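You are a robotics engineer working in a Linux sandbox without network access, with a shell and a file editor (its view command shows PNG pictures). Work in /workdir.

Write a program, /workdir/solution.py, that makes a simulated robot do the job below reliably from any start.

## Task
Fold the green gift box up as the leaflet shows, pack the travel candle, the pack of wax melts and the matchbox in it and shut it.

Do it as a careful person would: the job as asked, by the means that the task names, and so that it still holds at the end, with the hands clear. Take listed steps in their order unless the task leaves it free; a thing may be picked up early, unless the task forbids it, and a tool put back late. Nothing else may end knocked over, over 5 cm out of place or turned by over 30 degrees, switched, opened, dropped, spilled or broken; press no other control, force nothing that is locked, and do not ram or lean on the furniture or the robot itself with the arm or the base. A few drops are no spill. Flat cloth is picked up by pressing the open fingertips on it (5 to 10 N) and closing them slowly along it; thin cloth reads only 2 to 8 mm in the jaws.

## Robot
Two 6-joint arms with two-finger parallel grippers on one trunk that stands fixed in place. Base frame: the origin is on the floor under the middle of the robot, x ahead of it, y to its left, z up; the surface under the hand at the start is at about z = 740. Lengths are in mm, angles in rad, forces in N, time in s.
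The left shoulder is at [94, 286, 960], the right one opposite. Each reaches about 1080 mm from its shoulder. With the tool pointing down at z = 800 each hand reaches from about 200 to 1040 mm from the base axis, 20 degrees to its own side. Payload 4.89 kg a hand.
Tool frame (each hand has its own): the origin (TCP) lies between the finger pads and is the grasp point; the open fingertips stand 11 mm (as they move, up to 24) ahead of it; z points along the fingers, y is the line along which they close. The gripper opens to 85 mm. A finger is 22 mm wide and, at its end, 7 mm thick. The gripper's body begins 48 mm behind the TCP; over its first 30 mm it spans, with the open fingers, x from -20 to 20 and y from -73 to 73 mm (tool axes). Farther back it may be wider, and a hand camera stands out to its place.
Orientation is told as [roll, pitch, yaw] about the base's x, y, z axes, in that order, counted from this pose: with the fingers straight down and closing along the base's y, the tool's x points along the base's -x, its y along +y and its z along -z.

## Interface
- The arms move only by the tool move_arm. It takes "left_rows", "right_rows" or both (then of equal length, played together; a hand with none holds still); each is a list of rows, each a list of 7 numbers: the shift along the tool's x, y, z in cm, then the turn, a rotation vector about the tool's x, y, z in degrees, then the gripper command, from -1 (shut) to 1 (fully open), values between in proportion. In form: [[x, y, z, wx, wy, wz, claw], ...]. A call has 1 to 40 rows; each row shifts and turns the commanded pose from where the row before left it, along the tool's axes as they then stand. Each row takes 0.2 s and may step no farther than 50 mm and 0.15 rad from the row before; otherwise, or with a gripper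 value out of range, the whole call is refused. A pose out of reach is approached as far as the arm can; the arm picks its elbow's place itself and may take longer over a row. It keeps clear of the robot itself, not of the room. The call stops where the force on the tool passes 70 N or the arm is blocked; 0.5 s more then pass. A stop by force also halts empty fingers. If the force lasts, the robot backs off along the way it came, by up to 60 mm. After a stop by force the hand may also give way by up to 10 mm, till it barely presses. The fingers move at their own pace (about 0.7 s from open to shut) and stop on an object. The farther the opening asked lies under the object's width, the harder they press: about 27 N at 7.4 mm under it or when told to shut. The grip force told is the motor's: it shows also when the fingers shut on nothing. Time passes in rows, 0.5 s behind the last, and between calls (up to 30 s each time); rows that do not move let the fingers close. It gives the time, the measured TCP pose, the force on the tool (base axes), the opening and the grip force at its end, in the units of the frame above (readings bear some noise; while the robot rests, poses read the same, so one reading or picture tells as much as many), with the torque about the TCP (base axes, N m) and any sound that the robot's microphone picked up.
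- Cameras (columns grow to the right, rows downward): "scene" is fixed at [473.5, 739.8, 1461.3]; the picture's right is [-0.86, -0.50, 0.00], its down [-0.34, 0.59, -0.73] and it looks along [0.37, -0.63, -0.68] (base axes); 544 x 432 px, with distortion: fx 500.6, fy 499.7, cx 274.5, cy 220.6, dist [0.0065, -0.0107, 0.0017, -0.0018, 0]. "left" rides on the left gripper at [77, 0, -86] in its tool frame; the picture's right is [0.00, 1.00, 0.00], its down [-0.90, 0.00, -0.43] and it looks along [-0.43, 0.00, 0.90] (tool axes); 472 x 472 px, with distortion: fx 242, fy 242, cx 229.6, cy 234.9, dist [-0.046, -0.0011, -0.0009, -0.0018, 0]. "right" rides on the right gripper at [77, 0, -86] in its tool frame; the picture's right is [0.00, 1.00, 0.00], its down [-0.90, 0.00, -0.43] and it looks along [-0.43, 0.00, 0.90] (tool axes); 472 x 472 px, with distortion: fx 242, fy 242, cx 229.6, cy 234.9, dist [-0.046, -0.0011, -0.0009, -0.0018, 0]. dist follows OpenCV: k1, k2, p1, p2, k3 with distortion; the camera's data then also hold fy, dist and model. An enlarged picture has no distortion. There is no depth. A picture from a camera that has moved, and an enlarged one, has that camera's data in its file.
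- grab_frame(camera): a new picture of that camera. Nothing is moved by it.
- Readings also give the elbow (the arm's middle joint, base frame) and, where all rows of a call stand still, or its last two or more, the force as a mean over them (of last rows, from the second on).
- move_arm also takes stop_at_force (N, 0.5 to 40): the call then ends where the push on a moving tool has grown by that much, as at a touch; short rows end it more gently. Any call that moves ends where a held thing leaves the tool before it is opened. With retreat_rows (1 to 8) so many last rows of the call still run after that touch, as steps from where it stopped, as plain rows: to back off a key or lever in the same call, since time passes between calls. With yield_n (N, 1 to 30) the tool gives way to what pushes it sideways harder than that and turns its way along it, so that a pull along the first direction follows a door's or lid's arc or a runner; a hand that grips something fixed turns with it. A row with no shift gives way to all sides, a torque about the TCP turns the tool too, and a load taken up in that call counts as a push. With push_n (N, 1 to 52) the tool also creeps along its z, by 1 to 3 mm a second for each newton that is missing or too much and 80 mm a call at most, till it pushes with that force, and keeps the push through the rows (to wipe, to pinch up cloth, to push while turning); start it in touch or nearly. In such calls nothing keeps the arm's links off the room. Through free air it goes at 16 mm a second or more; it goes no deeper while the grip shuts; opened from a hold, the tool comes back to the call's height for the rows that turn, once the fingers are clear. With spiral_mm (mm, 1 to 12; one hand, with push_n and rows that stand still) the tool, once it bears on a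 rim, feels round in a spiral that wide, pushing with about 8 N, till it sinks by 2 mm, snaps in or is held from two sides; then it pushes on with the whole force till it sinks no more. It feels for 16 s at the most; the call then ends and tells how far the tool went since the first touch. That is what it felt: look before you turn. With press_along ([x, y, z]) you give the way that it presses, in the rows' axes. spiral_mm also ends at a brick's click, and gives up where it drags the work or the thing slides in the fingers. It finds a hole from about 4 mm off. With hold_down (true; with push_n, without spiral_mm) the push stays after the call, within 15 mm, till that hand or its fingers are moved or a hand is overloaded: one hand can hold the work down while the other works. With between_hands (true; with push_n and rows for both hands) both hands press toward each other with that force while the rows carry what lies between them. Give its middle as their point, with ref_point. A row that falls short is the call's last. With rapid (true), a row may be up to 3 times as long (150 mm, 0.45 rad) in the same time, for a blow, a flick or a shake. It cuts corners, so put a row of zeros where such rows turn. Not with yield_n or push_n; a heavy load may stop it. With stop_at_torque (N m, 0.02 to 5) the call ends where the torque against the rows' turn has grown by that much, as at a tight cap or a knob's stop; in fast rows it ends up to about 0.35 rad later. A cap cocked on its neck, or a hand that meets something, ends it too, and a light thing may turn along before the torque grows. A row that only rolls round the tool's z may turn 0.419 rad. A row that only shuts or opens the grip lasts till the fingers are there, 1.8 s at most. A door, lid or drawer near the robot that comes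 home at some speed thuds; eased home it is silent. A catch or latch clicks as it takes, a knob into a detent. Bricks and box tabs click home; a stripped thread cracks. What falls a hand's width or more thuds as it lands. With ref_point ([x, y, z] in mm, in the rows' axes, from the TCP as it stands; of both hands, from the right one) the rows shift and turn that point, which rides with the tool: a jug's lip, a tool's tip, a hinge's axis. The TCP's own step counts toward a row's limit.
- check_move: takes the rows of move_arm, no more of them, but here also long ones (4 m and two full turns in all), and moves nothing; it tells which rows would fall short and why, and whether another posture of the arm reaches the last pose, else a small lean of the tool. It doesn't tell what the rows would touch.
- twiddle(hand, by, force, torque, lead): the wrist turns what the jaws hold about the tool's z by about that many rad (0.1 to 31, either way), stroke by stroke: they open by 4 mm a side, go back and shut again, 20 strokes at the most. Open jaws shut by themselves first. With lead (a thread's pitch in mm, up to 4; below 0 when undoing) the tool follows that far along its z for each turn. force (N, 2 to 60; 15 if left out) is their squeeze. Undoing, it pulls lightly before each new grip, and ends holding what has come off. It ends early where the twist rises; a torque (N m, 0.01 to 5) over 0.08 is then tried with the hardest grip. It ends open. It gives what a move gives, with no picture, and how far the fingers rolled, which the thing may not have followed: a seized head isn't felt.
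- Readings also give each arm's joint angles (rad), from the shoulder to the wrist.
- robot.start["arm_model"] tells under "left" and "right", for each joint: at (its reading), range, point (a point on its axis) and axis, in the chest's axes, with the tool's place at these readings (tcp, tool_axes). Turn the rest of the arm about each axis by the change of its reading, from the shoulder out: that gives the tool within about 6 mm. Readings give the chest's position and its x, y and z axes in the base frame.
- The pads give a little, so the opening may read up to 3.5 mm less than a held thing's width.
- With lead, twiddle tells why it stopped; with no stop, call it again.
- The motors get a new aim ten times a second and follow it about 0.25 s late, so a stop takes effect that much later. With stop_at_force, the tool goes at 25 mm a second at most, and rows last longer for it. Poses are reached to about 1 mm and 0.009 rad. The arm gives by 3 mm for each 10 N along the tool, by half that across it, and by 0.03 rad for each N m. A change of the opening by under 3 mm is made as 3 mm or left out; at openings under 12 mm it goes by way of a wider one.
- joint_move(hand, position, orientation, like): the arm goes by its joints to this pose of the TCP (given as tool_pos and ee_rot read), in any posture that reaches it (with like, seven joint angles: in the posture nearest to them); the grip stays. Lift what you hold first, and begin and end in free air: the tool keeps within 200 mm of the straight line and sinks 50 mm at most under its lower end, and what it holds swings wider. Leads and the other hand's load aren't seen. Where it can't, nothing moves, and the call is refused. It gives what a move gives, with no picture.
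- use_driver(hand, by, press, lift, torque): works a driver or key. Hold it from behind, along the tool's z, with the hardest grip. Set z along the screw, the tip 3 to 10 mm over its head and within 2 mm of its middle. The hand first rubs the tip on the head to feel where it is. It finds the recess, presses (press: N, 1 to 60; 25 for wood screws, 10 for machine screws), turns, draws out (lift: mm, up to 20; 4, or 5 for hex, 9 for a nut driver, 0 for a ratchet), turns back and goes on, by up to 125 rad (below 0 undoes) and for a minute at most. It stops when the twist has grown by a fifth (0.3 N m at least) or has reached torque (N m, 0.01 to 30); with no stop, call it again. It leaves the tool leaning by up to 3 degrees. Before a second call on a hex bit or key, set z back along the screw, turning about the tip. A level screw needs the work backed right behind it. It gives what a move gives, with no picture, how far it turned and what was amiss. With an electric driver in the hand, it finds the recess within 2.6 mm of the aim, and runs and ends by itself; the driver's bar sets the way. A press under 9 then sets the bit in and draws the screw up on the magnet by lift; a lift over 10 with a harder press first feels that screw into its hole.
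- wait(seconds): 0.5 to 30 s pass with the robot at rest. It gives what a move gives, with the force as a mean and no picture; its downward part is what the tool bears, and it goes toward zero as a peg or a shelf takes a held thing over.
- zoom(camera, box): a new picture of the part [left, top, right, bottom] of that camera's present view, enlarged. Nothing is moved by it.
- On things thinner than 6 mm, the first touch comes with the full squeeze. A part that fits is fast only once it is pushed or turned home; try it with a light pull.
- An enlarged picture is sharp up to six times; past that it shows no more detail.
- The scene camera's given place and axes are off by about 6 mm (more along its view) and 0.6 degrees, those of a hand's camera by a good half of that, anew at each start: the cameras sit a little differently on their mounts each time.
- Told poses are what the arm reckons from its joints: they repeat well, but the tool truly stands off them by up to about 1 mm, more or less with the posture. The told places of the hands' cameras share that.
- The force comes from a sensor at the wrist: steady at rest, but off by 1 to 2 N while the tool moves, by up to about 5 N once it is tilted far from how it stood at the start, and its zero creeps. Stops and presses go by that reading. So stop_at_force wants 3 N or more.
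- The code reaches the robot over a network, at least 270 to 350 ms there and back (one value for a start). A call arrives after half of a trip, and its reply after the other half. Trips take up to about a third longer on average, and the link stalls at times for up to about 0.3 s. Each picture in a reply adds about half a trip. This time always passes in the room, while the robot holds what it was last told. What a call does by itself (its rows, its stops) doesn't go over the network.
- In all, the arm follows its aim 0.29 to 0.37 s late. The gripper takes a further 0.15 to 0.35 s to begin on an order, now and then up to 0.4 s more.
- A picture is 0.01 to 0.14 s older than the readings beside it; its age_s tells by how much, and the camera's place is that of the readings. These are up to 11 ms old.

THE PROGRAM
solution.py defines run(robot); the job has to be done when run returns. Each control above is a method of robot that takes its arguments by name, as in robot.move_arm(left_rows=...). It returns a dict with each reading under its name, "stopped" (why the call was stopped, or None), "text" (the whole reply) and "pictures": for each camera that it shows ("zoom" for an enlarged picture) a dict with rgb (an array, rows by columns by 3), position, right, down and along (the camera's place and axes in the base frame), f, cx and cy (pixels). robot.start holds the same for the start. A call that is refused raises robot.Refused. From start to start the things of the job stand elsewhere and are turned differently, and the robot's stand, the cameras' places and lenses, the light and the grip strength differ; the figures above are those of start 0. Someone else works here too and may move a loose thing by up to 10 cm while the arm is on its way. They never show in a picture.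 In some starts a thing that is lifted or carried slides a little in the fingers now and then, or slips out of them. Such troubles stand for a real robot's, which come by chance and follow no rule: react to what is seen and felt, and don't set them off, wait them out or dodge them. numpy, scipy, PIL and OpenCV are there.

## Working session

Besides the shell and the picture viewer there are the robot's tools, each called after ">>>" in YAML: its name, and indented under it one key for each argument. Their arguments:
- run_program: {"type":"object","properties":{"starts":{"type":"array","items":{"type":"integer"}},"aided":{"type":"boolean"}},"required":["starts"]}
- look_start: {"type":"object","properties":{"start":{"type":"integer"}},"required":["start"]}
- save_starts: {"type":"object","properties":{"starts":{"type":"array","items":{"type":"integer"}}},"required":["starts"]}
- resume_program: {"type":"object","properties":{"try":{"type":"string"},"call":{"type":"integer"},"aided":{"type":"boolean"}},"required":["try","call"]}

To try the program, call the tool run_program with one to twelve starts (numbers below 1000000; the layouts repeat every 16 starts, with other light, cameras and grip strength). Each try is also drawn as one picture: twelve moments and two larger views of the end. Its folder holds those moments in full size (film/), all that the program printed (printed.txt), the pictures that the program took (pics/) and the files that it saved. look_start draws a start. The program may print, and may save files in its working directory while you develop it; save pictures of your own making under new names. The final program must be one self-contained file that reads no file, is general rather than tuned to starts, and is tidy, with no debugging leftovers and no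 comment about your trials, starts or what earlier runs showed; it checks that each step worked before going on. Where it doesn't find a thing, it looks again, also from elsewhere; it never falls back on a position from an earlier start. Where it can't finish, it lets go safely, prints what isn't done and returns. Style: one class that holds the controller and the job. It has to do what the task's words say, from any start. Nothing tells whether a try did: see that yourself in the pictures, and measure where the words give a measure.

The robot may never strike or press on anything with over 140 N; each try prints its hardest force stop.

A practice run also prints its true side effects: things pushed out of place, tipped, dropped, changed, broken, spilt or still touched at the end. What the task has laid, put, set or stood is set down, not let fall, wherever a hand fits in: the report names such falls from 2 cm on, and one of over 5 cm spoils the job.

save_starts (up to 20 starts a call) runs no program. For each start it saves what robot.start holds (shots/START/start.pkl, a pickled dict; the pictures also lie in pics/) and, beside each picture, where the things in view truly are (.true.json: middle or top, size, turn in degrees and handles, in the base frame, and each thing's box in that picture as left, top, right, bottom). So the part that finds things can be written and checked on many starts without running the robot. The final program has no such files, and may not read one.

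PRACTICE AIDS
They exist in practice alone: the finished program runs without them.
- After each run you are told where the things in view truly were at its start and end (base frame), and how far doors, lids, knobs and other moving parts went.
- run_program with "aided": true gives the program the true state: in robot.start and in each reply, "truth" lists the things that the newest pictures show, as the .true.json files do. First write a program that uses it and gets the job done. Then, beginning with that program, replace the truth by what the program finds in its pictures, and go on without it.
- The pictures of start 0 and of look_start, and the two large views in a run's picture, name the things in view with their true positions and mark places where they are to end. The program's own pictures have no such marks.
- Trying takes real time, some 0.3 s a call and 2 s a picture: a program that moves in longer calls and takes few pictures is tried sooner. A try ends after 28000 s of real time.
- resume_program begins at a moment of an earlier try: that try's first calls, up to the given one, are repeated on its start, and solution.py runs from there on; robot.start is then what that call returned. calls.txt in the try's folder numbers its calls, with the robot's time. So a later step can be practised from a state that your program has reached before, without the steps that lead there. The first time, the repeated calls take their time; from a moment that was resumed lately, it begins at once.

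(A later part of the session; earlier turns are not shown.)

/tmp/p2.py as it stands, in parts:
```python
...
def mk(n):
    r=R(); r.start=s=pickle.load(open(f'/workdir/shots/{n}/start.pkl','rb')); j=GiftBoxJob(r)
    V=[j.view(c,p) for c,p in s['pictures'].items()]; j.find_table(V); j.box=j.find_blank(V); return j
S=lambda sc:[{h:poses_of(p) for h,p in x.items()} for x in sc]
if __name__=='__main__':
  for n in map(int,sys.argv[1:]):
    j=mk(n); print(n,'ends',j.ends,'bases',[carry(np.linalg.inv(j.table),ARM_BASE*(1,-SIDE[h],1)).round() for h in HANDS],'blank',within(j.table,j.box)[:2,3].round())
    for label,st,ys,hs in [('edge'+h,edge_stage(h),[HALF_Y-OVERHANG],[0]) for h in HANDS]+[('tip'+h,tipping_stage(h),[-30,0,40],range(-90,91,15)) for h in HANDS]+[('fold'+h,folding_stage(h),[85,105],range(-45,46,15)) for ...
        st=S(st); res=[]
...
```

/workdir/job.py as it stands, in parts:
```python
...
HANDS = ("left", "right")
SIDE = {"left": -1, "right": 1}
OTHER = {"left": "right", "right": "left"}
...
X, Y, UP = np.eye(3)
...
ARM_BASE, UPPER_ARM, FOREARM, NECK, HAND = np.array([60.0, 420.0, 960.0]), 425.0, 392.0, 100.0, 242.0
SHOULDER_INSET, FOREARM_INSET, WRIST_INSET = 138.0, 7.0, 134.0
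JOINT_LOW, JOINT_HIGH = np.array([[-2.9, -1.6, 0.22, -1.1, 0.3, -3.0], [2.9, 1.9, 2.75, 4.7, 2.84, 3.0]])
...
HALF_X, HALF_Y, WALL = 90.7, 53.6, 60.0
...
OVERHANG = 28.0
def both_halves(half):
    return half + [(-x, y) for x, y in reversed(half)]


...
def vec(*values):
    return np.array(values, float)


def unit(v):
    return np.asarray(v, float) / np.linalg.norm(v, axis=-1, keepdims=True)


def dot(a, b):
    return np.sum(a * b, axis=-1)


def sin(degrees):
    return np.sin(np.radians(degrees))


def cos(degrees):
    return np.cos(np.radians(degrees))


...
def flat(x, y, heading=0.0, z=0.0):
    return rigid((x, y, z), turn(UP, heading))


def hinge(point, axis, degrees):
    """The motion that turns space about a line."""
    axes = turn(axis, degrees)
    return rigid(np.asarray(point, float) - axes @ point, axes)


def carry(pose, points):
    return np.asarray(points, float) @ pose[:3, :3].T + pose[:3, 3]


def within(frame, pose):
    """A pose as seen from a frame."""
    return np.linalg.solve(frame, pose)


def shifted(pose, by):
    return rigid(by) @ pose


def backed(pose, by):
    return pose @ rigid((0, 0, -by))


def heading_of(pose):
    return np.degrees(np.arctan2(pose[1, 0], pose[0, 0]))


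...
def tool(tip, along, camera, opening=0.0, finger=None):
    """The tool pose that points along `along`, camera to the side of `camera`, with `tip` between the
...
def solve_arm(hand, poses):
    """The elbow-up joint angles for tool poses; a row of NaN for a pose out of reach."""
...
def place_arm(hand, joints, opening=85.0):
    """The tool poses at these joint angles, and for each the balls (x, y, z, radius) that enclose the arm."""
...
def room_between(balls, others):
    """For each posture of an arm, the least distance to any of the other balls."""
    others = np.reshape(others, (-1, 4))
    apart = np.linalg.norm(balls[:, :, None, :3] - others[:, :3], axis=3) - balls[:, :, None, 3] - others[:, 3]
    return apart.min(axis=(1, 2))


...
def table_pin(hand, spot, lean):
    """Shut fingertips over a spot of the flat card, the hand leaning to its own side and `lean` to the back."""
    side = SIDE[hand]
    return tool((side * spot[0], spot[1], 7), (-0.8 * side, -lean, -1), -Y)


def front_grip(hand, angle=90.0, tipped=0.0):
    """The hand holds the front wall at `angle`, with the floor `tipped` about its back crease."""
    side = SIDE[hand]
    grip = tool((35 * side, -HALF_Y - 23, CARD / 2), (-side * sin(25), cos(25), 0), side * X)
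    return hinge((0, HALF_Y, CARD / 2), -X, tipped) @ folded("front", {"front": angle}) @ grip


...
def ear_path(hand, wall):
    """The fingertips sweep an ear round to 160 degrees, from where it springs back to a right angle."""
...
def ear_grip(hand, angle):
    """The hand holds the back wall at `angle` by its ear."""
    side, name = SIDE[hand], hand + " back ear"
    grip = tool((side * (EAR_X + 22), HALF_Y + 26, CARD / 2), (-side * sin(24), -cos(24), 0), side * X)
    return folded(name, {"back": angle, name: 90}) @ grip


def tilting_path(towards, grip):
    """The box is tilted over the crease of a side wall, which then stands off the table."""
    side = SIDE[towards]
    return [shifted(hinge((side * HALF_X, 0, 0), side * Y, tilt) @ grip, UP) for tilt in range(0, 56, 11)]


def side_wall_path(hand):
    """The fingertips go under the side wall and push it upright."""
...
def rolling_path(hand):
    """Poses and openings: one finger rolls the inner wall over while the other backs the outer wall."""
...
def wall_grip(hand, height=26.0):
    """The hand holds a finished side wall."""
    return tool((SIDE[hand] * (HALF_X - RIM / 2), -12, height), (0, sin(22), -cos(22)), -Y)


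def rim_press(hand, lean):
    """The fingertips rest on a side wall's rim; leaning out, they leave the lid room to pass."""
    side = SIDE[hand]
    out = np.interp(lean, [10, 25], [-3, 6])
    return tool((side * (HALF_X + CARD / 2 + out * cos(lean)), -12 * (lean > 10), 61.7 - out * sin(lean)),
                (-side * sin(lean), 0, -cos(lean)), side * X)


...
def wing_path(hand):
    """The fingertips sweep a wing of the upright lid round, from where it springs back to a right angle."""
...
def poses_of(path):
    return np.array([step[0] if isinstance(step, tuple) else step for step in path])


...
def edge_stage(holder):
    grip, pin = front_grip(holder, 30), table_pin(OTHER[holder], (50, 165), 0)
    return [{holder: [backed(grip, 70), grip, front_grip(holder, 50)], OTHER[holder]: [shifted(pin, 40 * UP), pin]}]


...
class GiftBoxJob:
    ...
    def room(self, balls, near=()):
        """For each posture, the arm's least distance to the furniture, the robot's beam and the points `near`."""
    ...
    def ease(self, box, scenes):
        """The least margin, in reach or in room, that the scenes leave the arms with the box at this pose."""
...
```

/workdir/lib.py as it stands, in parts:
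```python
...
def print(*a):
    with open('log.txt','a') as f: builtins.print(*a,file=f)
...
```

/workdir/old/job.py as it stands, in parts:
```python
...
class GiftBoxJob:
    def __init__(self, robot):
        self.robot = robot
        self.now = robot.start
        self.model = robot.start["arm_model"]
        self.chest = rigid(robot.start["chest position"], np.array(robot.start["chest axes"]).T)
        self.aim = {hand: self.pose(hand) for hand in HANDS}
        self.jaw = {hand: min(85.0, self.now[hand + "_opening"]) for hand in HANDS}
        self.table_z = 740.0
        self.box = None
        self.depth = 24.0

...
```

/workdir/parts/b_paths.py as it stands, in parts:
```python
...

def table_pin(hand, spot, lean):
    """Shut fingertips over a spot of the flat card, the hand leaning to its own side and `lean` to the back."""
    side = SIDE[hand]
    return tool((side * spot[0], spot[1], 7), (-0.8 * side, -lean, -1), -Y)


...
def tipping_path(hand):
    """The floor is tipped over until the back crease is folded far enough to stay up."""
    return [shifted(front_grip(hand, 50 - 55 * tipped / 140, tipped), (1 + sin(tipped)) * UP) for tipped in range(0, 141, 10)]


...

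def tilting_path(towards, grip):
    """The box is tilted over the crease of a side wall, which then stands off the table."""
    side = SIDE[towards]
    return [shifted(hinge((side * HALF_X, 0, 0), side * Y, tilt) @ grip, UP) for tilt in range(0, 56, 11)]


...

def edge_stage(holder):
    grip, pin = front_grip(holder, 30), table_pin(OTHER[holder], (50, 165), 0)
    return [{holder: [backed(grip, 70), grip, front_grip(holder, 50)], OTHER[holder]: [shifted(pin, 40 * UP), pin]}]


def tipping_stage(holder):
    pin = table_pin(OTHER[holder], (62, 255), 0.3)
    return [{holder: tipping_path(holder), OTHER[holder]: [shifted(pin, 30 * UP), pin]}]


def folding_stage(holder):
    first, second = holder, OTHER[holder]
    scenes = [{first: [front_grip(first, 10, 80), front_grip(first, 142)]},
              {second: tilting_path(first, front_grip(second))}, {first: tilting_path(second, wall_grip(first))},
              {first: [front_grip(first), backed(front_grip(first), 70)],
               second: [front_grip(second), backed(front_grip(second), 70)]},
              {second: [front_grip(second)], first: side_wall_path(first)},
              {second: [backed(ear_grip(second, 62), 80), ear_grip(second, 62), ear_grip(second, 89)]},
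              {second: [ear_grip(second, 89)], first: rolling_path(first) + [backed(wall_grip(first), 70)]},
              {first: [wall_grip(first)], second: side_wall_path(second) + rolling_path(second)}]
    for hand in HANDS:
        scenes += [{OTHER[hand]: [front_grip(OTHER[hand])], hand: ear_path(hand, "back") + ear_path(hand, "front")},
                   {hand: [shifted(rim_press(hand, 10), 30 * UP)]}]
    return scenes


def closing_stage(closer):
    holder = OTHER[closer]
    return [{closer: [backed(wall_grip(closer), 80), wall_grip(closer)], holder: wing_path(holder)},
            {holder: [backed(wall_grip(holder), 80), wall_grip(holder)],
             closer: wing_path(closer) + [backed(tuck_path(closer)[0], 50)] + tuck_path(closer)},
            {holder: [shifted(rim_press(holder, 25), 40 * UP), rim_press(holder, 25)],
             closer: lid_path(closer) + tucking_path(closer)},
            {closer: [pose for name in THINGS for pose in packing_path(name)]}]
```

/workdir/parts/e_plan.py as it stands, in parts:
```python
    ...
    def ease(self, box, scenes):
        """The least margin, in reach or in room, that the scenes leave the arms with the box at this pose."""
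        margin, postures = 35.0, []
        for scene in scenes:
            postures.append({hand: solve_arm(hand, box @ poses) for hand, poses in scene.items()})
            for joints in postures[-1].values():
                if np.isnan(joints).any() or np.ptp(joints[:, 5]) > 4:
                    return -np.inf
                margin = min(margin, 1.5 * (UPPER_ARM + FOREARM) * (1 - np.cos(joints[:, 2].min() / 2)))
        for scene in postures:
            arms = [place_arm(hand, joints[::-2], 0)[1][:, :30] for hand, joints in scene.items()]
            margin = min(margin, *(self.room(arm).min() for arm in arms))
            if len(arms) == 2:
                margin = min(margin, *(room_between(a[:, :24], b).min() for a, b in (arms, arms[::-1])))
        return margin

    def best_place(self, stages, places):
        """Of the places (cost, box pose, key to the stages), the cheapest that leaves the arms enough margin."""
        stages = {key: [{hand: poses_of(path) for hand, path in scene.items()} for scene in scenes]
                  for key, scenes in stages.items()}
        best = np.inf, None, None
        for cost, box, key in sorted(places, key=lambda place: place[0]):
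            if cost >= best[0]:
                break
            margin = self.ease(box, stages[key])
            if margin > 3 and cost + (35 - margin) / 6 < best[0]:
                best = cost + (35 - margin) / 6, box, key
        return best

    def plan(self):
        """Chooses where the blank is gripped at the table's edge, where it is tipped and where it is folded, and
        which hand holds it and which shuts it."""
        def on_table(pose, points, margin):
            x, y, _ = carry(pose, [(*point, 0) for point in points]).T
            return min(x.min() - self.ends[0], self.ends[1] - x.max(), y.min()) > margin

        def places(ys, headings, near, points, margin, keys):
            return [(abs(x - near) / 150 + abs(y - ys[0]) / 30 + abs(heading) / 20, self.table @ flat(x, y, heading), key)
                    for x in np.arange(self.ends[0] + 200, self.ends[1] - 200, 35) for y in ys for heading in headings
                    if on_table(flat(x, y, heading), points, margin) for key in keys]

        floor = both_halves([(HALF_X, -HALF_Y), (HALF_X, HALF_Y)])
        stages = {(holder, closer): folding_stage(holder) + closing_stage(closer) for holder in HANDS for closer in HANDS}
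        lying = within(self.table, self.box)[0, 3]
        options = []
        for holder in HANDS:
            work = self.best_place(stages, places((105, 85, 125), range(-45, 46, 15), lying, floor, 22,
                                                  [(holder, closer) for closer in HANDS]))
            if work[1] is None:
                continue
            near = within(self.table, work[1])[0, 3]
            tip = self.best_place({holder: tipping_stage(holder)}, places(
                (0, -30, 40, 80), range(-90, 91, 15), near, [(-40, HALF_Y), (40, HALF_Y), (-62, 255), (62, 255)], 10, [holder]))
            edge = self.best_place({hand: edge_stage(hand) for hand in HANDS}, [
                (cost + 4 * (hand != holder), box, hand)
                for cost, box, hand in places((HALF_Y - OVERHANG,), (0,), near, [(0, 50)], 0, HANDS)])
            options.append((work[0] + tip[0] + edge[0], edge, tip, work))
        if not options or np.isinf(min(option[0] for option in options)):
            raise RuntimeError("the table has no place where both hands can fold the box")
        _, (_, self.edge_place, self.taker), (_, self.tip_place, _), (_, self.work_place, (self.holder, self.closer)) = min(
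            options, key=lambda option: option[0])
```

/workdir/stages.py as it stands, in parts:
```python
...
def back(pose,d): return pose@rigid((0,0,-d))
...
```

```bash
cd /workdir && cat > /tmp/p3.py <<'E'
exec(open('/tmp/p2.py').read().split("if __name__")[0])
import job
np.set_printoptions(precision=2,suppress=True,linewidth=200)
j=mk(0)
print(j.robot.start['arm_model']['left'])
lo,hi=job.JOINT_LOW.copy(),job.JOINT_HIGH.copy(); job.JOINT_LOW[:]=-9; job.JOINT_HIGH[:]=9
for h in HANDS:
  for x in (-150,-50,35,150,250):
    box=j.table@flat(x,25.6,0)
    sc=S(edge_stage(h))[0]
    q=solve_arm(h,box@sc[h]); b=place_arm(h,q,0)[1][:,:30]
    q2=solve_arm(OTHER[h],box@sc[OTHER[h]]); b2=place_arm(OTHER[h],q2,0)[1][:,:30]
    print(h,x,q[0],q[2],j.room(b),room_between(b,b2))
E
python3 /tmp/p3.py; sed -i 's/\[85,105\],range(-45,46,15)/[85,105,135],range(-90,106,15)/g' /tmp/p2.py; python3 /tmp/p2.py 13 14 8 | grep -v "edge\|tip"
```

```text
{'at': [-0.2522, -0.07191, 0.0, 2.01167, 1.93976, 1.5708, -0.25272], 'range': [[-2.96706, 2.96706], [-1.65806, 1.95477], [0.0, 0.0], [0.03491, 2.86234], [-1.15192, 4.76475], [-2.96706, 2.96706], [-3.05433, 3.05433]], 'point': [[60.0, 420.0, 0.0], [94.4, 286.4, 0.0], [94.4, 286.4, 0.0], [32.2, 405.6, 423.9], [386.2, 496.8, 282.5], [417.9, 373.9, 282.5], [514.7, 398.8, 182.5]], 'axis': [[0.0, 0.0, -1.0], [-0.2495, 0.9684, 0.0], [0.0, 0.0, 0.0], [-0.2495, 0.9684, 0.0], [0.2495, -0.9684, 0.0], [0.9684, 0.2495, 0.0], [0.0, 0.0, 1.0]], 'slides': [False, False, False, False, False, False, False], 'tcp': [514.7, 398.8, 40.5], 'tool_axes': [[-1.0, 0.0006, 0.0], [0.0006, 1.0, 0.0], [0.0, 0.0, -1.0]]}
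left -150 [-0.88  1.32  2.86  4.57  0.51 -2.48] [-0.47  0.7   2.62  3.77  0.88 -2.03] [ 21.35 -33.04  74.93] [366.38 314.26 287.59]
left -50 [-0.4   1.29  2.73  4.91  0.81 -1.84] [-0.15  0.75  2.55  3.94  1.04 -1.7 ] [-16.68  24.95  90.04] [374.96 314.26 287.59]
left 35 [ 0.04  1.12  2.6   4.78  1.17 -1.55] [ 0.11  0.76  2.45  3.95  1.21 -1.47] [-8.86 48.5  91.81] [311.22 273.4  287.59]
left 150 [ 0.47  0.98  2.4   4.48  1.56 -1.34] [ 0.41  0.78  2.25  3.83  1.42 -1.25] [  2.19  57.38 100.17] [239.59 232.4  281.42]
left 250 [ 0.71  0.95  2.19  4.23  1.77 -1.23] [ 0.6   0.82  2.04  3.67  1.56 -1.12] [  9.15  63.41 108.35] [253.06 237.9  280.36]
right -150 [ 0.95  1.02  1.75  3.83  1.97 -1.11] [ 0.84  0.97  1.6   3.36  1.72 -0.96] [ 16.8   69.97 112.38] [139.82 158.1  164.81]
right -50 [ 0.83  0.96  2.02  4.06  1.86 -1.18] [ 0.71  0.87  1.87  3.55  1.63 -1.05] [ 13.16  66.71 112.38] [224.93 231.93 233.9 ]
right 35 [ 0.68  0.95  2.22  4.26  1.73 -1.25] [ 0.58  0.82  2.07  3.69  1.53 -1.14] [  9.21  63.26 107.78] [254.5  240.64 281.78]
right 150 [ 0.38  1.    2.45  4.56  1.46 -1.39] [ 0.34  0.77  2.3   3.86  1.36 -1.31] [ 1.88 57.21 99.52] [245.23 236.16 282.94]
right 250 [-0.03  1.14  2.62  4.8   1.11 -1.59] [ 0.07  0.76  2.46  3.94  1.18 -1.51] [-7.34 50.13 93.77] [335.29 288.22 287.59]
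13 ends [-535.62083837  556.15938452] bases [array([-249., -830.,  220.]), array([ 355., -247.,  220.])] blank [ -1. 218.]
  foldleft 0 [(None, 314, 135, 105), (None, 314, 135, 90), (None, 314, 135, 75), (None, 314, 135, 60), (None, 314, 135, 45), (None, 314, 135, 30)]
  foldright 0 [(None, 314, 135, 105), (None, 314, 135, 90), (None, 314, 135, 75), (None, 314, 135, 60), (None, 314, 135, 45), (None, 314, 135, 30)]
  closeleft 0 [(None, 314, 135, 105), (None, 314, 135, 90), (None, 314, 135, 75), (None, 314, 135, 60), (None, 314, 135, 45), (None, 314, 135, 30)]
  closeright 22 [(35, -86, 135, 45), (35, -86, 105, 45), (35, -86, 85, 45), (35, -136, 135, 45), (35, -136, 105, 45), (35, -136, 85, 45)]
14 ends [-558.09144409  634.04414125] bases [array([ -64., -841.,  220.]), array([ 543., -260.,  220.])] blank [  1. 193.]
  foldleft 0 [(None, 392, 135, 105), (None, 392, 135, 90), (None, 392, 135, 75), (None, 392, 135, 60), (None, 392, 135, 45), (None, 392, 135, 30)]
  foldright 0 [(None, 392, 135, 105), (None, 392, 135, 90), (None, 392, 135, 75), (None, 392, 135, 60), (None, 392, 135, 45), (None, 392, 135, 30)]
  closeleft 0 [(None, 392, 135, 105), (None, 392, 135, 90), (None, 392, 135, 75), (None, 392, 135, 60), (None, 392, 135, 45), (None, 392, 135, 30)]
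  closeright 25 [(35, 92, 135, 45), (35, 92, 105, 45), (35, 92, 85, 45), (35, 42, 135, 45), (35, 42, 105, 45), (35, 42, 85, 45)]
8 ends [-593.04965462  625.94103312] bases [array([ 422., -543.,  220.]), array([1025.,   41.,  220.])] blank [ 97. 111.]
  foldleft 21 [(35, 357, 135, 60), (35, 357, 105, 60), (35, 357, 85, 60), (35, 307, 135, 75), (35, 307, 135, 60), (35, 307, 105, 75)]
  foldright 20 [(35, 357, 135, 75), (35, 357, 135, 60), (35, 357, 105, 60), (35, 357, 85, 60), (35, 307, 135, 60), (35, 307, 135, 45)]
  closeleft 49 [(35, 357, 135, 60), (35, 357, 105, 75), (35, 357, 105, 60), (35, 357, 85, 75), (35, 357, 85, 60), (35, 307, 135, 60)]
  closeright 35 [(35, 357, 135, 60), (35, 357, 105, 75), (35, 357, 105, 60), (35, 357, 85, 75), (35, 357, 85, 60), (35, 307, 135, 60)]
```

```bash
cd /workdir && cat > /tmp/p4.py <<'E'
exec(open('/tmp/p2.py').read().split("if __name__")[0])
import job
np.set_printoptions(precision=2,suppress=True,linewidth=200)
def excess(hand,poses):
    poses = np.reshape(poses, (-1, 4, 4)) * vec(1, -SIDE[hand], 1, 1)[:, None]
    x, z = poses[:, :3, 0], poses[:, :3, 2]
    wrist = poses[:, :3, 3] - HAND * z - ARM_BASE
    bearing = np.arctan2(wrist[:, 1], wrist[:, 0]) + np.arcsin(np.clip(WRIST_INSET / np.hypot(wrist[:, 0], wrist[:, 1]),0,1))
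    out = np.outer(np.cos(bearing), X) + np.outer(np.sin(bearing), Y)
    across = np.cross(UP, out); neck = unit(np.cross(z, across))
    far, high = dot(wrist - NECK * neck, out), (wrist - NECK * neck)[:, 2]
    return np.hypot(far,high)-812
def named(holder):
    f,s=holder,OTHER[holder]; D={}
    D[f,'carry']=[front_grip(f,10,80)]; D[f,'front142']=[front_grip(f,142)]
    for h in HANDS:
        D[h,'front']=[front_grip(h),backed(front_grip(h),70)]; D[h,'earb']=ear_path(h,'back'); D[h,'earf']=ear_path(h,'front'); D[h,'side']=side_wall_path(h); D[h,'roll']=rolling_path(h); D[h,'wall']=[backed(wall_grip(h),70),wall_grip(h)]
        D[h,'rim']=[rim_press(h,10)]; D[h,'wing']=wing_path(h)
    D[s,'tilt']=tilting_path(f,front_grip(s)); D[f,'tilt']=tilting_path(s,wall_grip(f)); D[s,'eargrip']=[backed(ear_grip(s,62),80),ear_grip(s,62),ear_grip(s,89)]
    D['left','rim25']=[rim_press('left',25)]
    return {k:poses_of(v) for k,v in D.items()}
if __name__=='__main__':
 for n in (13,14):
  j=mk(n)
  for holder in HANDS:
    D=named(holder); res=[]
    for x in np.arange(j.ends[0]+150,j.ends[1]-200,30):
      for y in (85,105):
        for hd in range(0,106,15):
          box=j.table@flat(x,y,hd); bad={}
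          for (h,k),P in D.items():
              e=excess(h,box@P).max()
              if e>0: bad[h[0]+k]=round(e)
              elif np.isnan(solve_arm(h,box@P)).any(): bad[h[0]+k]='lim'
          res.append((sum(30 if v=='lim' else v+10 for v in bad.values()),round(x),y,hd,bad))
    res.sort(key=lambda r:r[0])
    for r in res[:6]: print(n,holder,r)
E
python3 /tmp/p4.py
```

```text
13 left (185, -266, 85, 45, {'lfront142': 52, 'ltilt': 113})
13 left (186, -296, 85, 45, {'lfront142': 61, 'ltilt': 105})
13 left (186, -236, 85, 45, {'lfront142': 44, 'ltilt': 122})
13 left (188, -206, 85, 45, {'lfront142': 37, 'ltilt': 131})
13 left (189, -326, 85, 45, {'lfront142': 71, 'ltilt': 98})
13 left (191, -176, 85, 45, {'lfront142': 30, 'ltilt': 141})
13 right (137, -266, 85, 45, {'ltilt': 110, 'leargrip': 7})
13 right (138, -296, 85, 45, {'ltilt': 106, 'leargrip': 12})
13 right (138, -236, 85, 45, {'ltilt': 115, 'leargrip': 3})
13 right (138, -176, 85, 45, {'ltilt': 128})
13 right (139, -326, 85, 45, {'ltilt': 102, 'leargrip': 17})
13 right (141, -206, 85, 45, {'ltilt': 121, 'leargrip': 0})
14 left (206, -78, 85, 45, {'lfront142': 62, 'ltilt': 124})
14 left (207, -108, 85, 45, {'lfront142': 71, 'ltilt': 116})
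14 left (207, -48, 85, 45, {'lfront142': 54, 'ltilt': 133})
14 left (209, -18, 85, 45, {'lfront142': 47, 'ltilt': 142})
14 left (212, 12, 85, 45, {'lfront142': 40, 'ltilt': 152})
14 left (218, 42, 85, 45, {'lfront142': 35, 'ltilt': 163})
14 right (158, -78, 85, 45, {'ltilt': 121, 'leargrip': 17})
14 right (159, -108, 85, 45, {'ltilt': 117, 'leargrip': 22})
14 right (160, -48, 85, 45, {'ltilt': 126, 'leargrip': 14})
14 right (163, -18, 85, 45, {'ltilt': 132, 'leargrip': 11})
14 right (168, 12, 85, 45, {'ltilt': 139, 'leargrip': 9})
14 right (176, 42, 85, 45, {'ltilt': 147, 'leargrip': 9})
```

```bash
cd /workdir && cat > /tmp/p5.py <<'E'
exec(open('/tmp/p4.py').read().split("if __name__=='__main__':\n for n in (13")[0])
for n in (13,14,0,8):
    j=mk(n)
    for holder in HANDS:
      for spot,lean in (((55,10),0),((55,10),-.5),((120,10),-.3)):
        grip,pin=front_grip(holder,30),table_pin(OTHER[holder],spot,lean)
        st=S([{holder:[backed(grip,45),grip,front_grip(holder,50)],OTHER[holder]:[shifted(pin,40*UP),pin]}])
        res=[(round(max(-99,j.ease(j.table@flat(x,25.6,hd),st))),round(x),hd) for x in np.arange(j.ends[0]+200,j.ends[1]-200,50) for hd in (-15,0,15)]
        print(n,holder,spot,lean,[r for r in res if r[0]>3 and r[2]==0],sum(r[0]>3 for r in res))
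for n,x in ((13,-200),(14,-20)):
    j=mk(n); box=j.table@flat(x,85,45); res=[]
    for top in (45,50,55):
      for swing in (0,-15,-30,-45):
        row=[]
        for slide in (0,40,80,120):
            g=front_grip('left'); P=[flat(-slide*t/top,0)@hinge((0,0,0),UP,swing*t/top)@hinge((HALF_X,0,0),Y,t)@g for t in np.linspace(0,top,6)]
            row.append(round(excess('left',box@np.array(P)).max()))
        print(n,top,swing,row)
E
python3 /tmp/p5.py
```

```text
13 left (55, 10) 0 [(35, -336, 0), (35, -286, 0), (35, -236, 0), (35, -186, 0), (35, -136, 0), (35, -86, 0), (35, -36, 0), (35, 14, 0), (24, 164, 0)] 23
13 left (55, 10) -0.5 [(35, -336, 0), (35, -286, 0), (35, -236, 0), (35, -186, 0), (35, -136, 0), (35, -86, 0)] 18
13 left (120, 10) -0.3 [(35, -336, 0), (35, -286, 0), (35, -236, 0), (35, -186, 0), (35, -136, 0)] 18
13 right (55, 10) 0 [(23, -286, 0), (35, -236, 0), (6, -186, 0)] 5
13 right (55, 10) -0.5 [(35, -286, 0), (35, -236, 0), (6, -186, 0)] 9
13 right (120, 10) -0.3 [(15, -236, 0), (6, -186, 0)] 4
14 left (55, 10) 0 [(35, -358, 0), (35, -308, 0), (35, -258, 0), (35, -208, 0), (35, -158, 0), (35, -108, 0), (35, -58, 0), (35, -8, 0), (35, 42, 0), (35, 92, 0), (35, 142, 0), (35, 192, 0), (35, 242, 0), (35, 292, 0), (35, 342, 0), (8, 392, 0)] 39
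14 left (55, 10) -0.5 [(35, -358, 0), (35, -308, 0), (35, -258, 0), (35, -208, 0), (35, -158, 0), (35, -108, 0), (35, -58, 0), (35, -8, 0), (35, 42, 0), (35, 92, 0), (35, 142, 0)] 32
14 left (120, 10) -0.3 [(35, -358, 0), (35, -308, 0), (35, -258, 0), (35, -208, 0), (35, -158, 0), (35, -108, 0), (35, -58, 0), (35, -8, 0), (35, 42, 0), (35, 92, 0)] 31
14 right (55, 10) 0 [(26, -58, 0), (22, -8, 0)] 7
14 right (55, 10) -0.5 [(35, -308, 0), (35, -258, 0), (35, -208, 0), (35, -158, 0), (35, -108, 0), (35, -58, 0), (22, -8, 0)] 21
14 right (120, 10) -0.3 [(35, -158, 0), (35, -108, 0), (35, -58, 0), (22, -8, 0)] 11
0 left (55, 10) 0 [(13, 48, 0), (18, 98, 0), (22, 148, 0), (25, 198, 0), (28, 248, 0), (12, 298, 0)] 16
0 left (55, 10) -0.5 [(13, 48, 0), (18, 98, 0), (22, 148, 0), (25, 198, 0), (28, 248, 0), (25, 298, 0)] 16
0 left (120, 10) -0.3 [(13, 48, 0), (18, 98, 0), (22, 148, 0), (25, 198, 0)] 13
0 right (55, 10) 0 [(13, -402, 0), (21, -352, 0), (35, -302, 0), (35, -252, 0), (35, -202, 0), (35, -152, 0), (34, -102, 0), (32, -52, 0), (30, -2, 0), (28, 48, 0), (25, 98, 0), (22, 148, 0), (18, 198, 0)] 30
0 right (55, 10) -0.5 [(9, -402, 0), (13, -352, 0), (32, -302, 0), (35, -252, 0), (35, -202, 0), (35, -152, 0), (34, -102, 0), (32, -52, 0), (30, -2, 0), (28, 48, 0), (25, 98, 0), (22, 148, 0), (18, 198, 0)] 28
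0 right (120, 10) -0.3 [(10, -352, 0), (30, -302, 0), (35, -252, 0), (35, -202, 0), (35, -152, 0), (34, -102, 0), (32, -52, 0), (30, -2, 0), (28, 48, 0), (25, 98, 0), (22, 148, 0), (18, 198, 0)] 26
8 left (55, 10) 0 [] 9
8 left (55, 10) -0.5 [(7, 407, 0)] 10
8 left (120, 10) -0.3 [] 9
8 right (55, 10) 0 [(35, 57, 0), (35, 107, 0), (35, 157, 0), (24, 207, 0), (11, 257, 0), (14, 307, 0), (20, 357, 0), (23, 407, 0)] 19
8 right (55, 10) -0.5 [(35, 57, 0), (35, 107, 0), (35, 157, 0), (24, 207, 0), (11, 257, 0), (14, 307, 0), (20, 357, 0), (23, 407, 0)] 19
8 right (120, 10) -0.3 [(35, 57, 0), (35, 107, 0), (35, 157, 0), (24, 207, 0), (11, 257, 0), (14, 307, 0), (20, 357, 0), (23, 407, 0)] 19
13 45 0 [66, 34, 2, -30]
13 45 -15 [34, 1, -31, -63]
13 45 -30 [0, -33, -65, -91]
13 45 -45 [-32, -57, -82, -99]
13 50 0 [94, 61, 29, -3]
13 50 -15 [56, 23, -10, -43]
13 50 -30 [14, -19, -53, -80]
13 50 -45 [-25, -50, -74, -92]
13 55 0 [122, 89, 56, 24]
13 55 -15 [79, 45, 11, -22]
13 55 -30 [29, -5, -39, -68]
13 55 -45 [-16, -42, -67, -85]
14 45 0 [76, 43, 12, -19]
14 45 -15 [43, 11, -21, -52]
14 45 -30 [9, -23, -55, -81]
14 45 -45 [-22, -47, -71, -88]
14 50 0 [104, 71, 39, 7]
14 50 -15 [65, 32, -1, -33]
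14 50 -30 [24, -10, -43, -69]
14 50 -45 [-15, -40, -64, -81]
14 55 0 [132, 99, 66, 33]
14 55 -15 [88, 54, 20, -13]
14 55 -30 [39, 4, -30, -57]
14 55 -45 [-6, -33, -56, -74]
```

```bash
cd /workdir && grep -n "def \(drag\|hold\|press\|let_go\|lift\|set_jaw\)" -A14 old/job.py | head -90; cat runs/020*/log.txt | cut -c1-170 | head -60
```

```text
287:    def set_jaw(self, hand, opening):
288-        self.go(hand, (None, opening), None, None)
289-
290:    def lift(self, hand, by, **options):
291-        return self.go(hand, shifted(self.aim[hand], by * UP if np.isscalar(by) else by), **options)
292-
293-    def travel(self, hand, goal, opening=None, height=190.0):
294-        """Goes up to `height` over the table, across by the joints, and down to the goal."""
295-        def raised(pose):
296-            for rise in np.arange(max(0.0, self.table_z + height - pose[2, 3]), 0, -20):
297-                if self.inverse(hand, shifted(pose, UP * rise)) is not None:
298-                    return shifted(pose, UP * rise)
299-            return pose
300-        path = [raised(self.aim[hand])]
301-        start, end = self.inverse(hand, path[0], self.joints(hand)), self.inverse(hand, raised(goal))
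302-        if end is None:
303-            raise Trouble(f"the {hand} hand cannot reach {raised(goal)[:3, 3].round()}")
304-        start = self.joints(hand) if start is None else start
--
310:    def press(self, hand, newtons, *path, **options):
311-        """Presses down on what lies under the fingertips, along a path if one is given."""
312-        down = self.aim[hand][:3, :3].T @ -UP
313-        return self.go(hand, *(path or [None] * 3), push_n=newtons, press_along=down.tolist(), **options)
314-
315:    def let_go(self, hand, by=30.0):
316-        self.lift(hand, by, free=True)
317-
318-    def wait(self, seconds):
319-        self.now = self.robot.wait(seconds=seconds)
320-
321:    def hold(self, hand, spot, lean, newtons=22.0, opening=0.0, camera=(0, -1, 0)):
322-        """Pins the card to the table at `spot` of the box, the hand leaning towards `lean`."""
323-        pose = self.box @ tool((*spot, 7), -UP - vec(*lean, 0), camera, opening)
324-        self.travel(hand, shifted(pose, 40 * UP), opening)
325-        self.go(hand, pose)
326-        self.press(hand, newtons, hold_down=True)
327-
328-    # ------------------------------------------------------------------ folding
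329-
330:    def drag(self, hand, goal):
331-        """Slides the flat blank to `goal` under two open fingertips."""
332-        spot = tool((0, 50, 6), -UP, (0, 1, 0), 85)
333-        self.travel(hand, self.box @ spot, 85)
334-        self.press(hand, 8)
335-        start = self.aim[hand]
336-        self.press(hand, 8, goal @ np.linalg.inv(self.box) @ start, step=8, twist=0.04)
337-        self.box = goal
338-
339-    def front_grip(self, hand, angle=90.0, tipped=0.0):
340-        """The pose of a hand that holds the front wall at `angle`, with the floor `tipped` about its back crease."""
341-        side = SIDE[hand]
342-        grip = tool((35 * side, -HALF_Y - self.depth, CARD / 2), (-side * sin(25), cos(25), 0), (side, 0, 0))
343-        return hinge((0, HALF_Y, CARD / 2), (-1, 0, 0), tipped) @ folded("front", {"front": angle}) @ grip
344-
[19] st_back<run R B=2 F=48 box@549,126,743,-90,2 matchbox@899,-40,748,-161,0 melts@807,-87,749,-152,0 candle@932,410,753,-36,0
[20] press<st_back R F=[-9.5 -5.2 20.5] 
    right off by [0. 0. 5.] 0.6deg
[21] st_back<run L o=1.9 B=136 F=-6 LID=5 box@645,126,781,-90,141
[22] wait<st_back 
B=136 F=-6 LID=5
[23] st_back<run L o=1.9 B=77 F=18 LID=2 box@594,126,800,-90,80
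[24] lift<let_go R B=83 F=13 box@589,126,799,-90,86
    right off by [ 0.3  0.7 -6.4] 0.3deg
[25] lift<st_back R 
[26] st_back<run L o=1.9 B=81 F=7 box@711,110,800,-90,83
[27] st_back<run L o=1.9 B=66 F=88 box@670,110,743,-90,2
[28] peek<st_back 
[29] peek<st_back 
   state B=66 F=88
[30] st_back<run L o=1.9 STOP in row 7 (left hand): the force on the tool changed by as much box@670,110,741,-90,0
touch -2.4013868888795287 -2.4013868888795287 [-0.3  1.1  1.4] [670. 110. 740.] {'name': 'green gift box', 'centre': [670.0, 110.0, 741.0], 'size': [181.0, 107.0, 2.0], '
[31] st_back<run L o=1.9 
MARK walls call 31
[32] st_back<run L o=1.9 B=49 F=141 LID=-1 Lfe=-2 Rfe=-2
B=49 F=141 Lfe=-2 Rfe=-2 [ 0.6 -1.6  2.8]
[33] peek<st_back 
   state B=49 F=141 Lfe=-3 Rfe=-3
[34] wait<st_back 
[35] st_back<run L o=1.9 B=58 F=90 Lfe=-1 Rfe=-1
[36] peek<st_back 
   state B=58 F=90 Lfe=-1 Rfe=-1
MARK front call 36
[37] travel<st_ears R F=[-0.6 -3.8 -2.3] 
[38] st_ears<run R F=[  2.1 -11.9   0.7] B=86 F=100 LID=-11 Rbe=143 Rw=51 box@674,124,748,-79,6
    right off by [ 1.4 -3.5  1.2] 0.5deg
[39] wait<st_ears Rw=53
[40] st_ears<run R F=[-1.2 -3.9  0.2] B=76 F=90 Rbe=86 Rw=29 box@671,111,742,-90,1
[41] st_ears<run R 
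[42] peek<st_ears 
   state B=76 F=90 Lfe=-1 Rbe=86 Rw=29
[43] st_ears<run R 
[44] st_ears<run R Rfe=158
[45] wait<st_ears 
[46] st_ears<run R Rfe=94
[47] st_ears<run R 
[48] peek<st_ears 
   state B=76 F=90 Lfe=-1 Rbe=86 Rfe=94 Rw=29
[49] travel<st_swap R 
[50] st_swap<run R 
[51] set_jaw<st_swap R o=1.9 
[52] set_jaw<st_swap L 
[53] st_swap<run L 
[54] travel<st_ears L 
[55] st_ears<run L B=56 LID=-1 Lbe=156 Lw=101
[56] wait<st_ears B=53 Lw=94
[57] st_ears<run L Lbe=90 Lw=58
[58] st_ears<run L B=57
[59] peek<st_ears 
   state B=57 F=89 Lbe=90 Lw=58 Rbe=86 Rfe=94
[60] st_ears<run L 
[61] st_ears<run L Lfe=157
[62] wait<st_ears 
[63] st_ears<run L Lfe=94
[64] st_ears<run L 
```

```bash
cd /workdir && python3 - <<'E'
import re
p='parts/b_paths.py'; s=open(p).read()
s=s.replace('''def table_pin(hand, spot, lean):
    """Shut fingertips over a spot of the flat card, the hand leaning to its own side and `lean` to the back."""
    side = SIDE[hand]
    return tool((side * spot[0], spot[1], 7), (-0.8 * side, -lean, -1), -Y)
''','''def table_pin(hand, panel):
    """Shut fingertips just over the floor or the tuck flap of the flat card, the hand leaning to its own side."""
    x, y, lean = {"floor": (55, 22, -0.2), "tuck": (62, 255, 0.3)}[panel]
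    return tool((SIDE[hand] * x, y, 7), (-0.8 * SIDE[hand], -lean, -1), -Y)
''')
s=s.replace('''def tilting_path(towards, grip):
    """The box is tilted over the crease of a side wall, which then stands off the table."""
    side = SIDE[towards]
    return [shifted(hinge((side * HALF_X, 0, 0), side * Y, tilt) @ grip, UP) for tilt in range(0, 56, 11)]
''','''def tilting_motions(towards, swing):
    """The box is tilted over the crease of a side wall, which then stands off the table. A hand that would run out
    of reach swings the box round and draws it in meanwhile."""
    side = SIDE[towards]
    return [flat(-side * swing * share, 0, -side * swing * share, 1) @ hinge((side * HALF_X, 0, 0), side * Y, 55 * share)
            for share in np.linspace(0, 1, 6)]
''')
a=s.index('def edge_stage'); b=s.index('def closing_stage')
s=s[:a]+'''def edge_stage(holder):
    grip, pin = front_grip(holder, 30), table_pin(OTHER[holder], "floor")
    return [{holder: [backed(grip, 45), grip, front_grip(holder, 50)], OTHER[holder]: [shifted(pin, 30 * UP), pin]}]


def tipping_stage(holder):
    pin = table_pin(OTHER[holder], "tuck")
    return [{holder: tipping_path(holder), OTHER[holder]: [shifted(pin, 30 * UP), pin]}]


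def folding_stage(holder, swing):
    first, second = holder, OTHER[holder]
    scenes = [{first: [front_grip(first, 10, 80), front_grip(first, 142)]},
              {second: [motion @ front_grip(second) for motion in tilting_motions(first, swing)]},
              {first: [motion @ wall_grip(first) for motion in tilting_motions(second, 0)]},
              {first: [front_grip(first), backed(front_grip(first), 55)],
               second: [front_grip(second), backed(front_grip(second), 55)]},
              {second: [front_grip(second)], first: side_wall_path(first)},
              {second: [backed(ear_grip(second, 62), 60), ear_grip(second, 62), ear_grip(second, 89)]},
              {second: [ear_grip(second, 89)], first: rolling_path(first) + [backed(wall_grip(first), 55)]},
              {first: [wall_grip(first)], second: side_wall_path(second) + rolling_path(second)}]
    for hand in HANDS:
        scenes += [{OTHER[hand]: [front_grip(OTHER[hand])], hand: ear_path(hand, "back") + ear_path(hand, "front")},
                   {hand: [shifted(rim_press(hand, 10), 30 * UP)]}]
    return scenes


'''+s[b:]
s=s.replace('backed(wall_grip(closer), 80)','backed(wall_grip(closer), 60)').replace('backed(wall_grip(holder), 80)','backed(wall_grip(holder), 60)')
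open(p,'w').write(s)
p='parts/e_plan.py'; s=open(p).read()
a=s.index('    def plan(self)')
s=s[:a]+'''    def plan(self):
        """Chooses where the blank is gripped at the table's edge, where it is tipped and where it is folded, and
        which hand holds it and which shuts it."""
        def on_table(pose, points, margin):
            x, y, _ = carry(pose, [(*point, 0) for point in points]).T
            return min(x.min() - self.ends[0], self.ends[1] - x.max(), y.min()) > margin

        def places(ys, headings, near, points, margin, keys):
            return [(abs(x - near) / 150 + abs(y - ys[0]) / 30 + abs(heading) / 25 + cost, self.table @ flat(x, y, heading), key)
                    for x in np.arange(self.ends[0] + 240, self.ends[1] - 240, 30) for y in ys for heading in headings
                    if on_table(flat(x, y, heading), points, margin) for cost, key in keys]

        floor = both_halves([(HALF_X, -HALF_Y), (HALF_X, HALF_Y)])
        near = within(self.table, self.box)[0, 3]
        options = []
        for holder in HANDS:
            stages = {(closer, swing): folding_stage(holder, swing) + closing_stage(closer)
                      for closer in HANDS for swing in (0, 25, 50)}
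            work = self.best_place(stages, places((105, 90, 120), range(-60, 61, 15), near, floor, 12,
                                                  [(key[1] / 10, key) for key in stages]))
            if work[1] is not None:
                x = within(self.table, work[1])[0, 3]
                tip = self.best_place({0: tipping_stage(holder)}, places(
                    (0, -30, 40), range(-75, 76, 15), x, [(-30, HALF_Y), (30, HALF_Y), (-62, 255), (62, 255)], 5, [(0, 0)]))
                edge = self.best_place({0: edge_stage(holder)}, places((HALF_Y - OVERHANG,), (0,), x, [(0, 0)], 0, [(0, 0)]))
                options.append((work[0] + tip[0] + edge[0], holder, edge[1], tip[1], *work[1:]))
        best = min(options, key=lambda option: option[0], default=[np.inf])
        if np.isinf(best[0]):
            raise RuntimeError("the table has no place where both hands can fold the box")
        _, self.holder, self.edge_place, self.tip_place, self.work_place, (self.closer, self.swing) = best
'''
open(p,'w').write(s)
E
./build; cat > /tmp/p1.py <<'E'
exec(open('/tmp/p2.py').read().split("if __name__")[0])
for n in map(int,sys.argv[1:]):
    j=mk(n); t=time.time()
    try: j.plan()
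    except RuntimeError as e: print(n,e); continue
    F=lambda p:'(%.0f,%.0f,%.0f)'%(*p[:2,3],heading_of(p)); W=lambda p:F(within(j.table@flat(j.ends[1]-600,0),p))
    print(n,'blank',W(j.box),'edge',W(j.edge_place),'tip',W(j.tip_place),j.holder,'work',W(j.work_place),F(j.work_place),j.closer,j.swing,'ease %.0f %.0f %.0f'%(j.ease(j.edge_place,S(edge_stage(j.holder))),j.ease(j.tip_place,S(tipping_stage(j.holder))),j.ease(j.work_place,S(folding_stage(j.holder,j.swing)+closing_stage(j.closer)))),'%.0fs'%(time.time()-t))
E
python3 /tmp/p1.py 0 1 2 3 4 5 6 7 & python3 /tmp/p1.py 8 9 10 11 12 13 14 15; wait
```

```text
8 blank (71,111,-18) edge (131,26,-0) tip (221,0,30) right work (221,120,45) (658,84,-89) left 0 ease 35 35 35 2s
9 blank (62,202,146) edge (60,26,0) tip (90,-30,0) left work (60,105,0) (731,140,-90) left 25 ease 35 27 35 1s
10 the table has no place where both hands can fold the box
11 blank (-59,165,18) edge (-95,26,-0) tip (205,0,-0) right work (85,105,-0) (685,60,-90) left 0 ease 31 35 35 1s
12 blank (130,135,2) edge (-41,26,0) tip (259,-0,0) right work (139,105,0) (690,15,-90) left 0 ease 34 35 35 1s
13 the table has no place where both hands can fold the box
14 the table has no place where both hands can fold the box
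15 blank (-43,169,54) edge (-85,26,0) tip (185,0,0) right work (65,105,0) (680,90,-90) left 0 ease 26 34 34 1s
0 blank (6,138,10) edge (13,26,-0) tip (283,0,-0) right work (133,105,-0) (688,70,-90) left 0 ease 32 35 35 2s
1 blank (-16,189,-38) edge (14,26,-0) tip (284,0,-0) right work (134,105,-0) (690,65,-90) left 0 ease 34 35 35 2s
2 blank (-31,146,-14) edge (52,26,0) tip (82,-30,0) left work (52,105,0) (732,152,-90) left 25 ease 35 25 35 1s
3 blank (22,139,131) edge (138,26,0) tip (288,-30,0) right work (138,90,0) (724,40,-91) left 0 ease 35 17 32 1s
4 blank (21,176,6) edge (-10,26,0) tip (290,0,0) right work (140,105,0) (685,85,-90) left 0 ease 31 35 35 2s
5 blank (-21,161,-2) edge (135,26,0) tip (255,-30,0) right work (165,90,0) (679,90,-90) left 0 ease 35 35 28 3s
6 blank (-22,118,-13) edge (150,26,-0) tip (300,-30,-0) right work (150,90,-0) (714,44,-91) left 0 ease 35 33 35 1s
7 blank (105,204,19) edge (-89,26,-0) tip (211,0,-0) right work (91,105,-0) (688,64,-91) left 0 ease 35 35 35 1s
```

```bash
cd /workdir && cat > /tmp/p6.py <<'E'
exec(open('/tmp/p2.py').read().split("if __name__")[0])
for n,xs in ((13,(-260,-200,-140,-80)),(14,(-80,-20,40,100))):
    j=mk(n)
    for x in xs:
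      for hd in (35,45,55):
        box=j.table@flat(x,90,hd)
        print(n,x,hd,[round(max(-99,j.ease(box,[sc]))) for sc in S(folding_stage('right',50)+closing_stage('right'))])
E
python3 /tmp/p6.py
```

```text
13 -260 35 [35, 35, 35, 35, 35, -99, 35, -99, -51, 35, 35, 35, -99, 35, 35, 35]
13 -260 45 [35, 35, 35, 35, 35, -99, 35, -50, -28, 35, 35, 35, -60, 35, 35, 35]
13 -260 55 [35, 35, 35, 35, 35, 28, 35, 15, 4, 35, 35, 35, -34, -99, 35, 35]
13 -200 35 [35, 35, 35, 35, 35, -99, 35, -44, 9, 35, 35, 35, -99, 35, 35, 35]
13 -200 45 [35, 35, 35, 35, 35, -99, 35, 10, 32, 35, 35, 35, 0, 35, 35, 35]
13 -200 55 [35, 35, 35, 35, 35, 35, 35, 35, 35, 35, 35, 35, 26, 30, 35, 35]
13 -140 35 [35, 35, 35, 35, 35, -99, 35, 16, 35, 35, 35, 35, 29, 35, 35, 35]
13 -140 45 [35, 35, 35, 35, 35, 11, 35, 35, 35, 35, 35, 35, 35, 35, 35, 35]
13 -140 55 [35, 35, 35, 35, 35, 35, 35, 35, 35, 35, 35, 35, 35, 32, 35, 35]
13 -80 35 [35, 35, 35, 35, 35, -99, 35, 35, 35, 35, 35, 35, 35, 35, 35, 35]
13 -80 45 [35, 35, 35, 35, 35, 8, 35, 35, 35, 35, 35, 35, 35, 35, 35, 35]
13 -80 55 [35, 17, 35, 35, 35, 35, 32, 35, 35, 35, 35, 35, 35, 24, 35, 35]
14 -80 35 [35, 35, 35, 35, 35, -99, 35, 35, 21, 35, 35, 35, -99, 35, 35, 35]
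14 -80 45 [35, 35, 35, 35, 35, -99, 35, 35, 35, 35, 35, 35, 35, 35, 35, 35]
14 -80 55 [23, 35, 35, 35, 35, 10, 35, 35, 35, 35, 35, 35, 35, -99, 35, 35]
14 -20 35 [35, 35, 35, 35, 35, -99, 35, 35, 35, 35, 35, 35, -99, 35, 35, 35]
14 -20 45 [35, 35, 35, 35, 35, -99, 35, 35, 35, 35, 35, 35, 35, 35, 35, 35]
14 -20 55 [35, 35, 35, 35, 35, 20, 35, 35, 35, 35, 35, 35, 35, 7, 35, 35]
14 40 35 [35, 35, 35, 35, 35, -99, 35, 35, 35, 35, 35, 35, 11, 35, 35, 35]
14 40 45 [35, 35, 35, 35, 35, -99, 35, 35, 35, 35, 35, 35, 35, 35, 35, 35]
14 40 55 [35, 27, 35, 35, 35, 23, 35, 35, 35, 35, 35, 35, 35, 32, 35, 35]
14 100 35 [35, 35, 35, 35, 35, -99, 35, 35, 35, 35, 35, 35, 34, 35, 35, 35]
14 100 45 [35, 32, 35, 35, 35, -99, 35, 35, 35, 35, 35, 35, 35, 35, 35, 35]
14 100 55 [35, -99, 35, 35, 35, 21, 32, 35, 35, 35, 35, 35, 35, 24, 35, 35]
```

```bash
cd /workdir && python3 - <<'E'
p='parts/e_plan.py'; s=open(p).read()
s=s.replace('''        floor = both_halves([(HALF_X, -HALF_Y), (HALF_X, HALF_Y)])
''','')
s=s.replace('''places((105, 90, 120), range(-60, 61, 15), near, floor, 12,''','''places((105, 90, 120), range(-60, 61, 5), near, both_halves([(HALF_X, -40)]), 5,''')
s=s.replace("abs(x - near) / 150","abs(x - near) / 80").replace("margin, postures = 35.0, []","margin, postures = 28.0, []").replace("(35 - margin) / 6","(28 - margin) / 4")
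open(p,'w').write(s)
p='parts/b_paths.py'; s=open(p).read()
s=s.replace("backed(ear_grip(second, 62), 60)","backed(ear_grip(second, 62), 50)")
open(p,'w').write(s)
E
./build; python3 /tmp/p1.py 0 1 2 3 4 5 6 7 & python3 /tmp/p1.py 8 9  11 12 13 14 15 29 30; wait
```

```text
0 blank (6,138,10) edge (133,26,-0) tip (163,-30,-0) right work (133,105,-0) (688,70,-90) left 0 ease 27 28 28 1s
1 blank (-16,189,-38) edge (134,26,-0) tip (164,-30,-0) right work (134,105,-0) (690,65,-90) left 0 ease 28 28 28 1s
2 blank (-31,146,-14) edge (52,26,0) tip (82,-30,0) left work (52,105,0) (732,152,-90) left 25 ease 28 25 28 2s
3 blank (22,139,131) edge (138,26,0) tip (288,-30,0) right work (138,90,0) (724,40,-91) left 0 ease 28 17 28 1s
4 blank (21,176,6) edge (80,26,0) tip (80,0,-15) right work (140,105,0) (685,85,-90) left 0 ease 27 28 28 1s
5 blank (-21,161,-2) edge (165,26,0) tip (165,-30,-15) right work (165,90,0) (679,90,-90) left 0 ease 28 28 28 2s
6 blank (-22,118,-13) edge (30,26,-0) tip (60,-30,-0) left work (30,105,-0) (730,164,-91) left 25 ease 28 26 28 2s
7 blank (105,204,19) edge (31,26,-0) tip (91,-30,-0) right work (91,105,-0) (688,64,-91) left 0 ease 27 28 28 1s
8 blank (71,111,-18) edge (161,26,-0) tip (221,0,30) right work (191,105,50) (668,116,-84) left 0 ease 28 28 28 2s
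9 blank (62,202,146) edge (60,26,0) tip (90,-30,0) left work (60,105,0) (731,140,-90) left 25 ease 28 27 28 2s
11 blank (-59,165,18) edge (25,26,-0) tip (-5,0,-15) right work (55,105,-0) (685,90,-90) left 0 ease 26 28 28 1s
12 blank (130,135,2) edge (79,26,0) tip (139,-30,0) right work (139,105,0) (690,15,-90) left 0 ease 28 28 28 1s
13 blank (42,218,50) edge (-192,26,-0) tip (-42,40,60) right work (-102,105,55) (661,-304,-79) right 50 ease 28 28 20 4s
14 the table has no place where both hands can fold the box
15 blank (-43,169,54) edge (5,26,0) tip (35,0,-15) right work (65,105,0) (680,90,-90) left 0 ease 23 28 28 1s
29 blank (-53,219,50) edge (-289,26,-0) tip (-139,40,60) right work (-199,105,55) (656,-308,-79) right 50 ease 28 28 21 5s
30 blank (-31,216,50) edge (-104,26,-0) tip (76,40,60) right work (-14,105,55) (665,-295,-79) right 50 ease 28 28 25 4s
```

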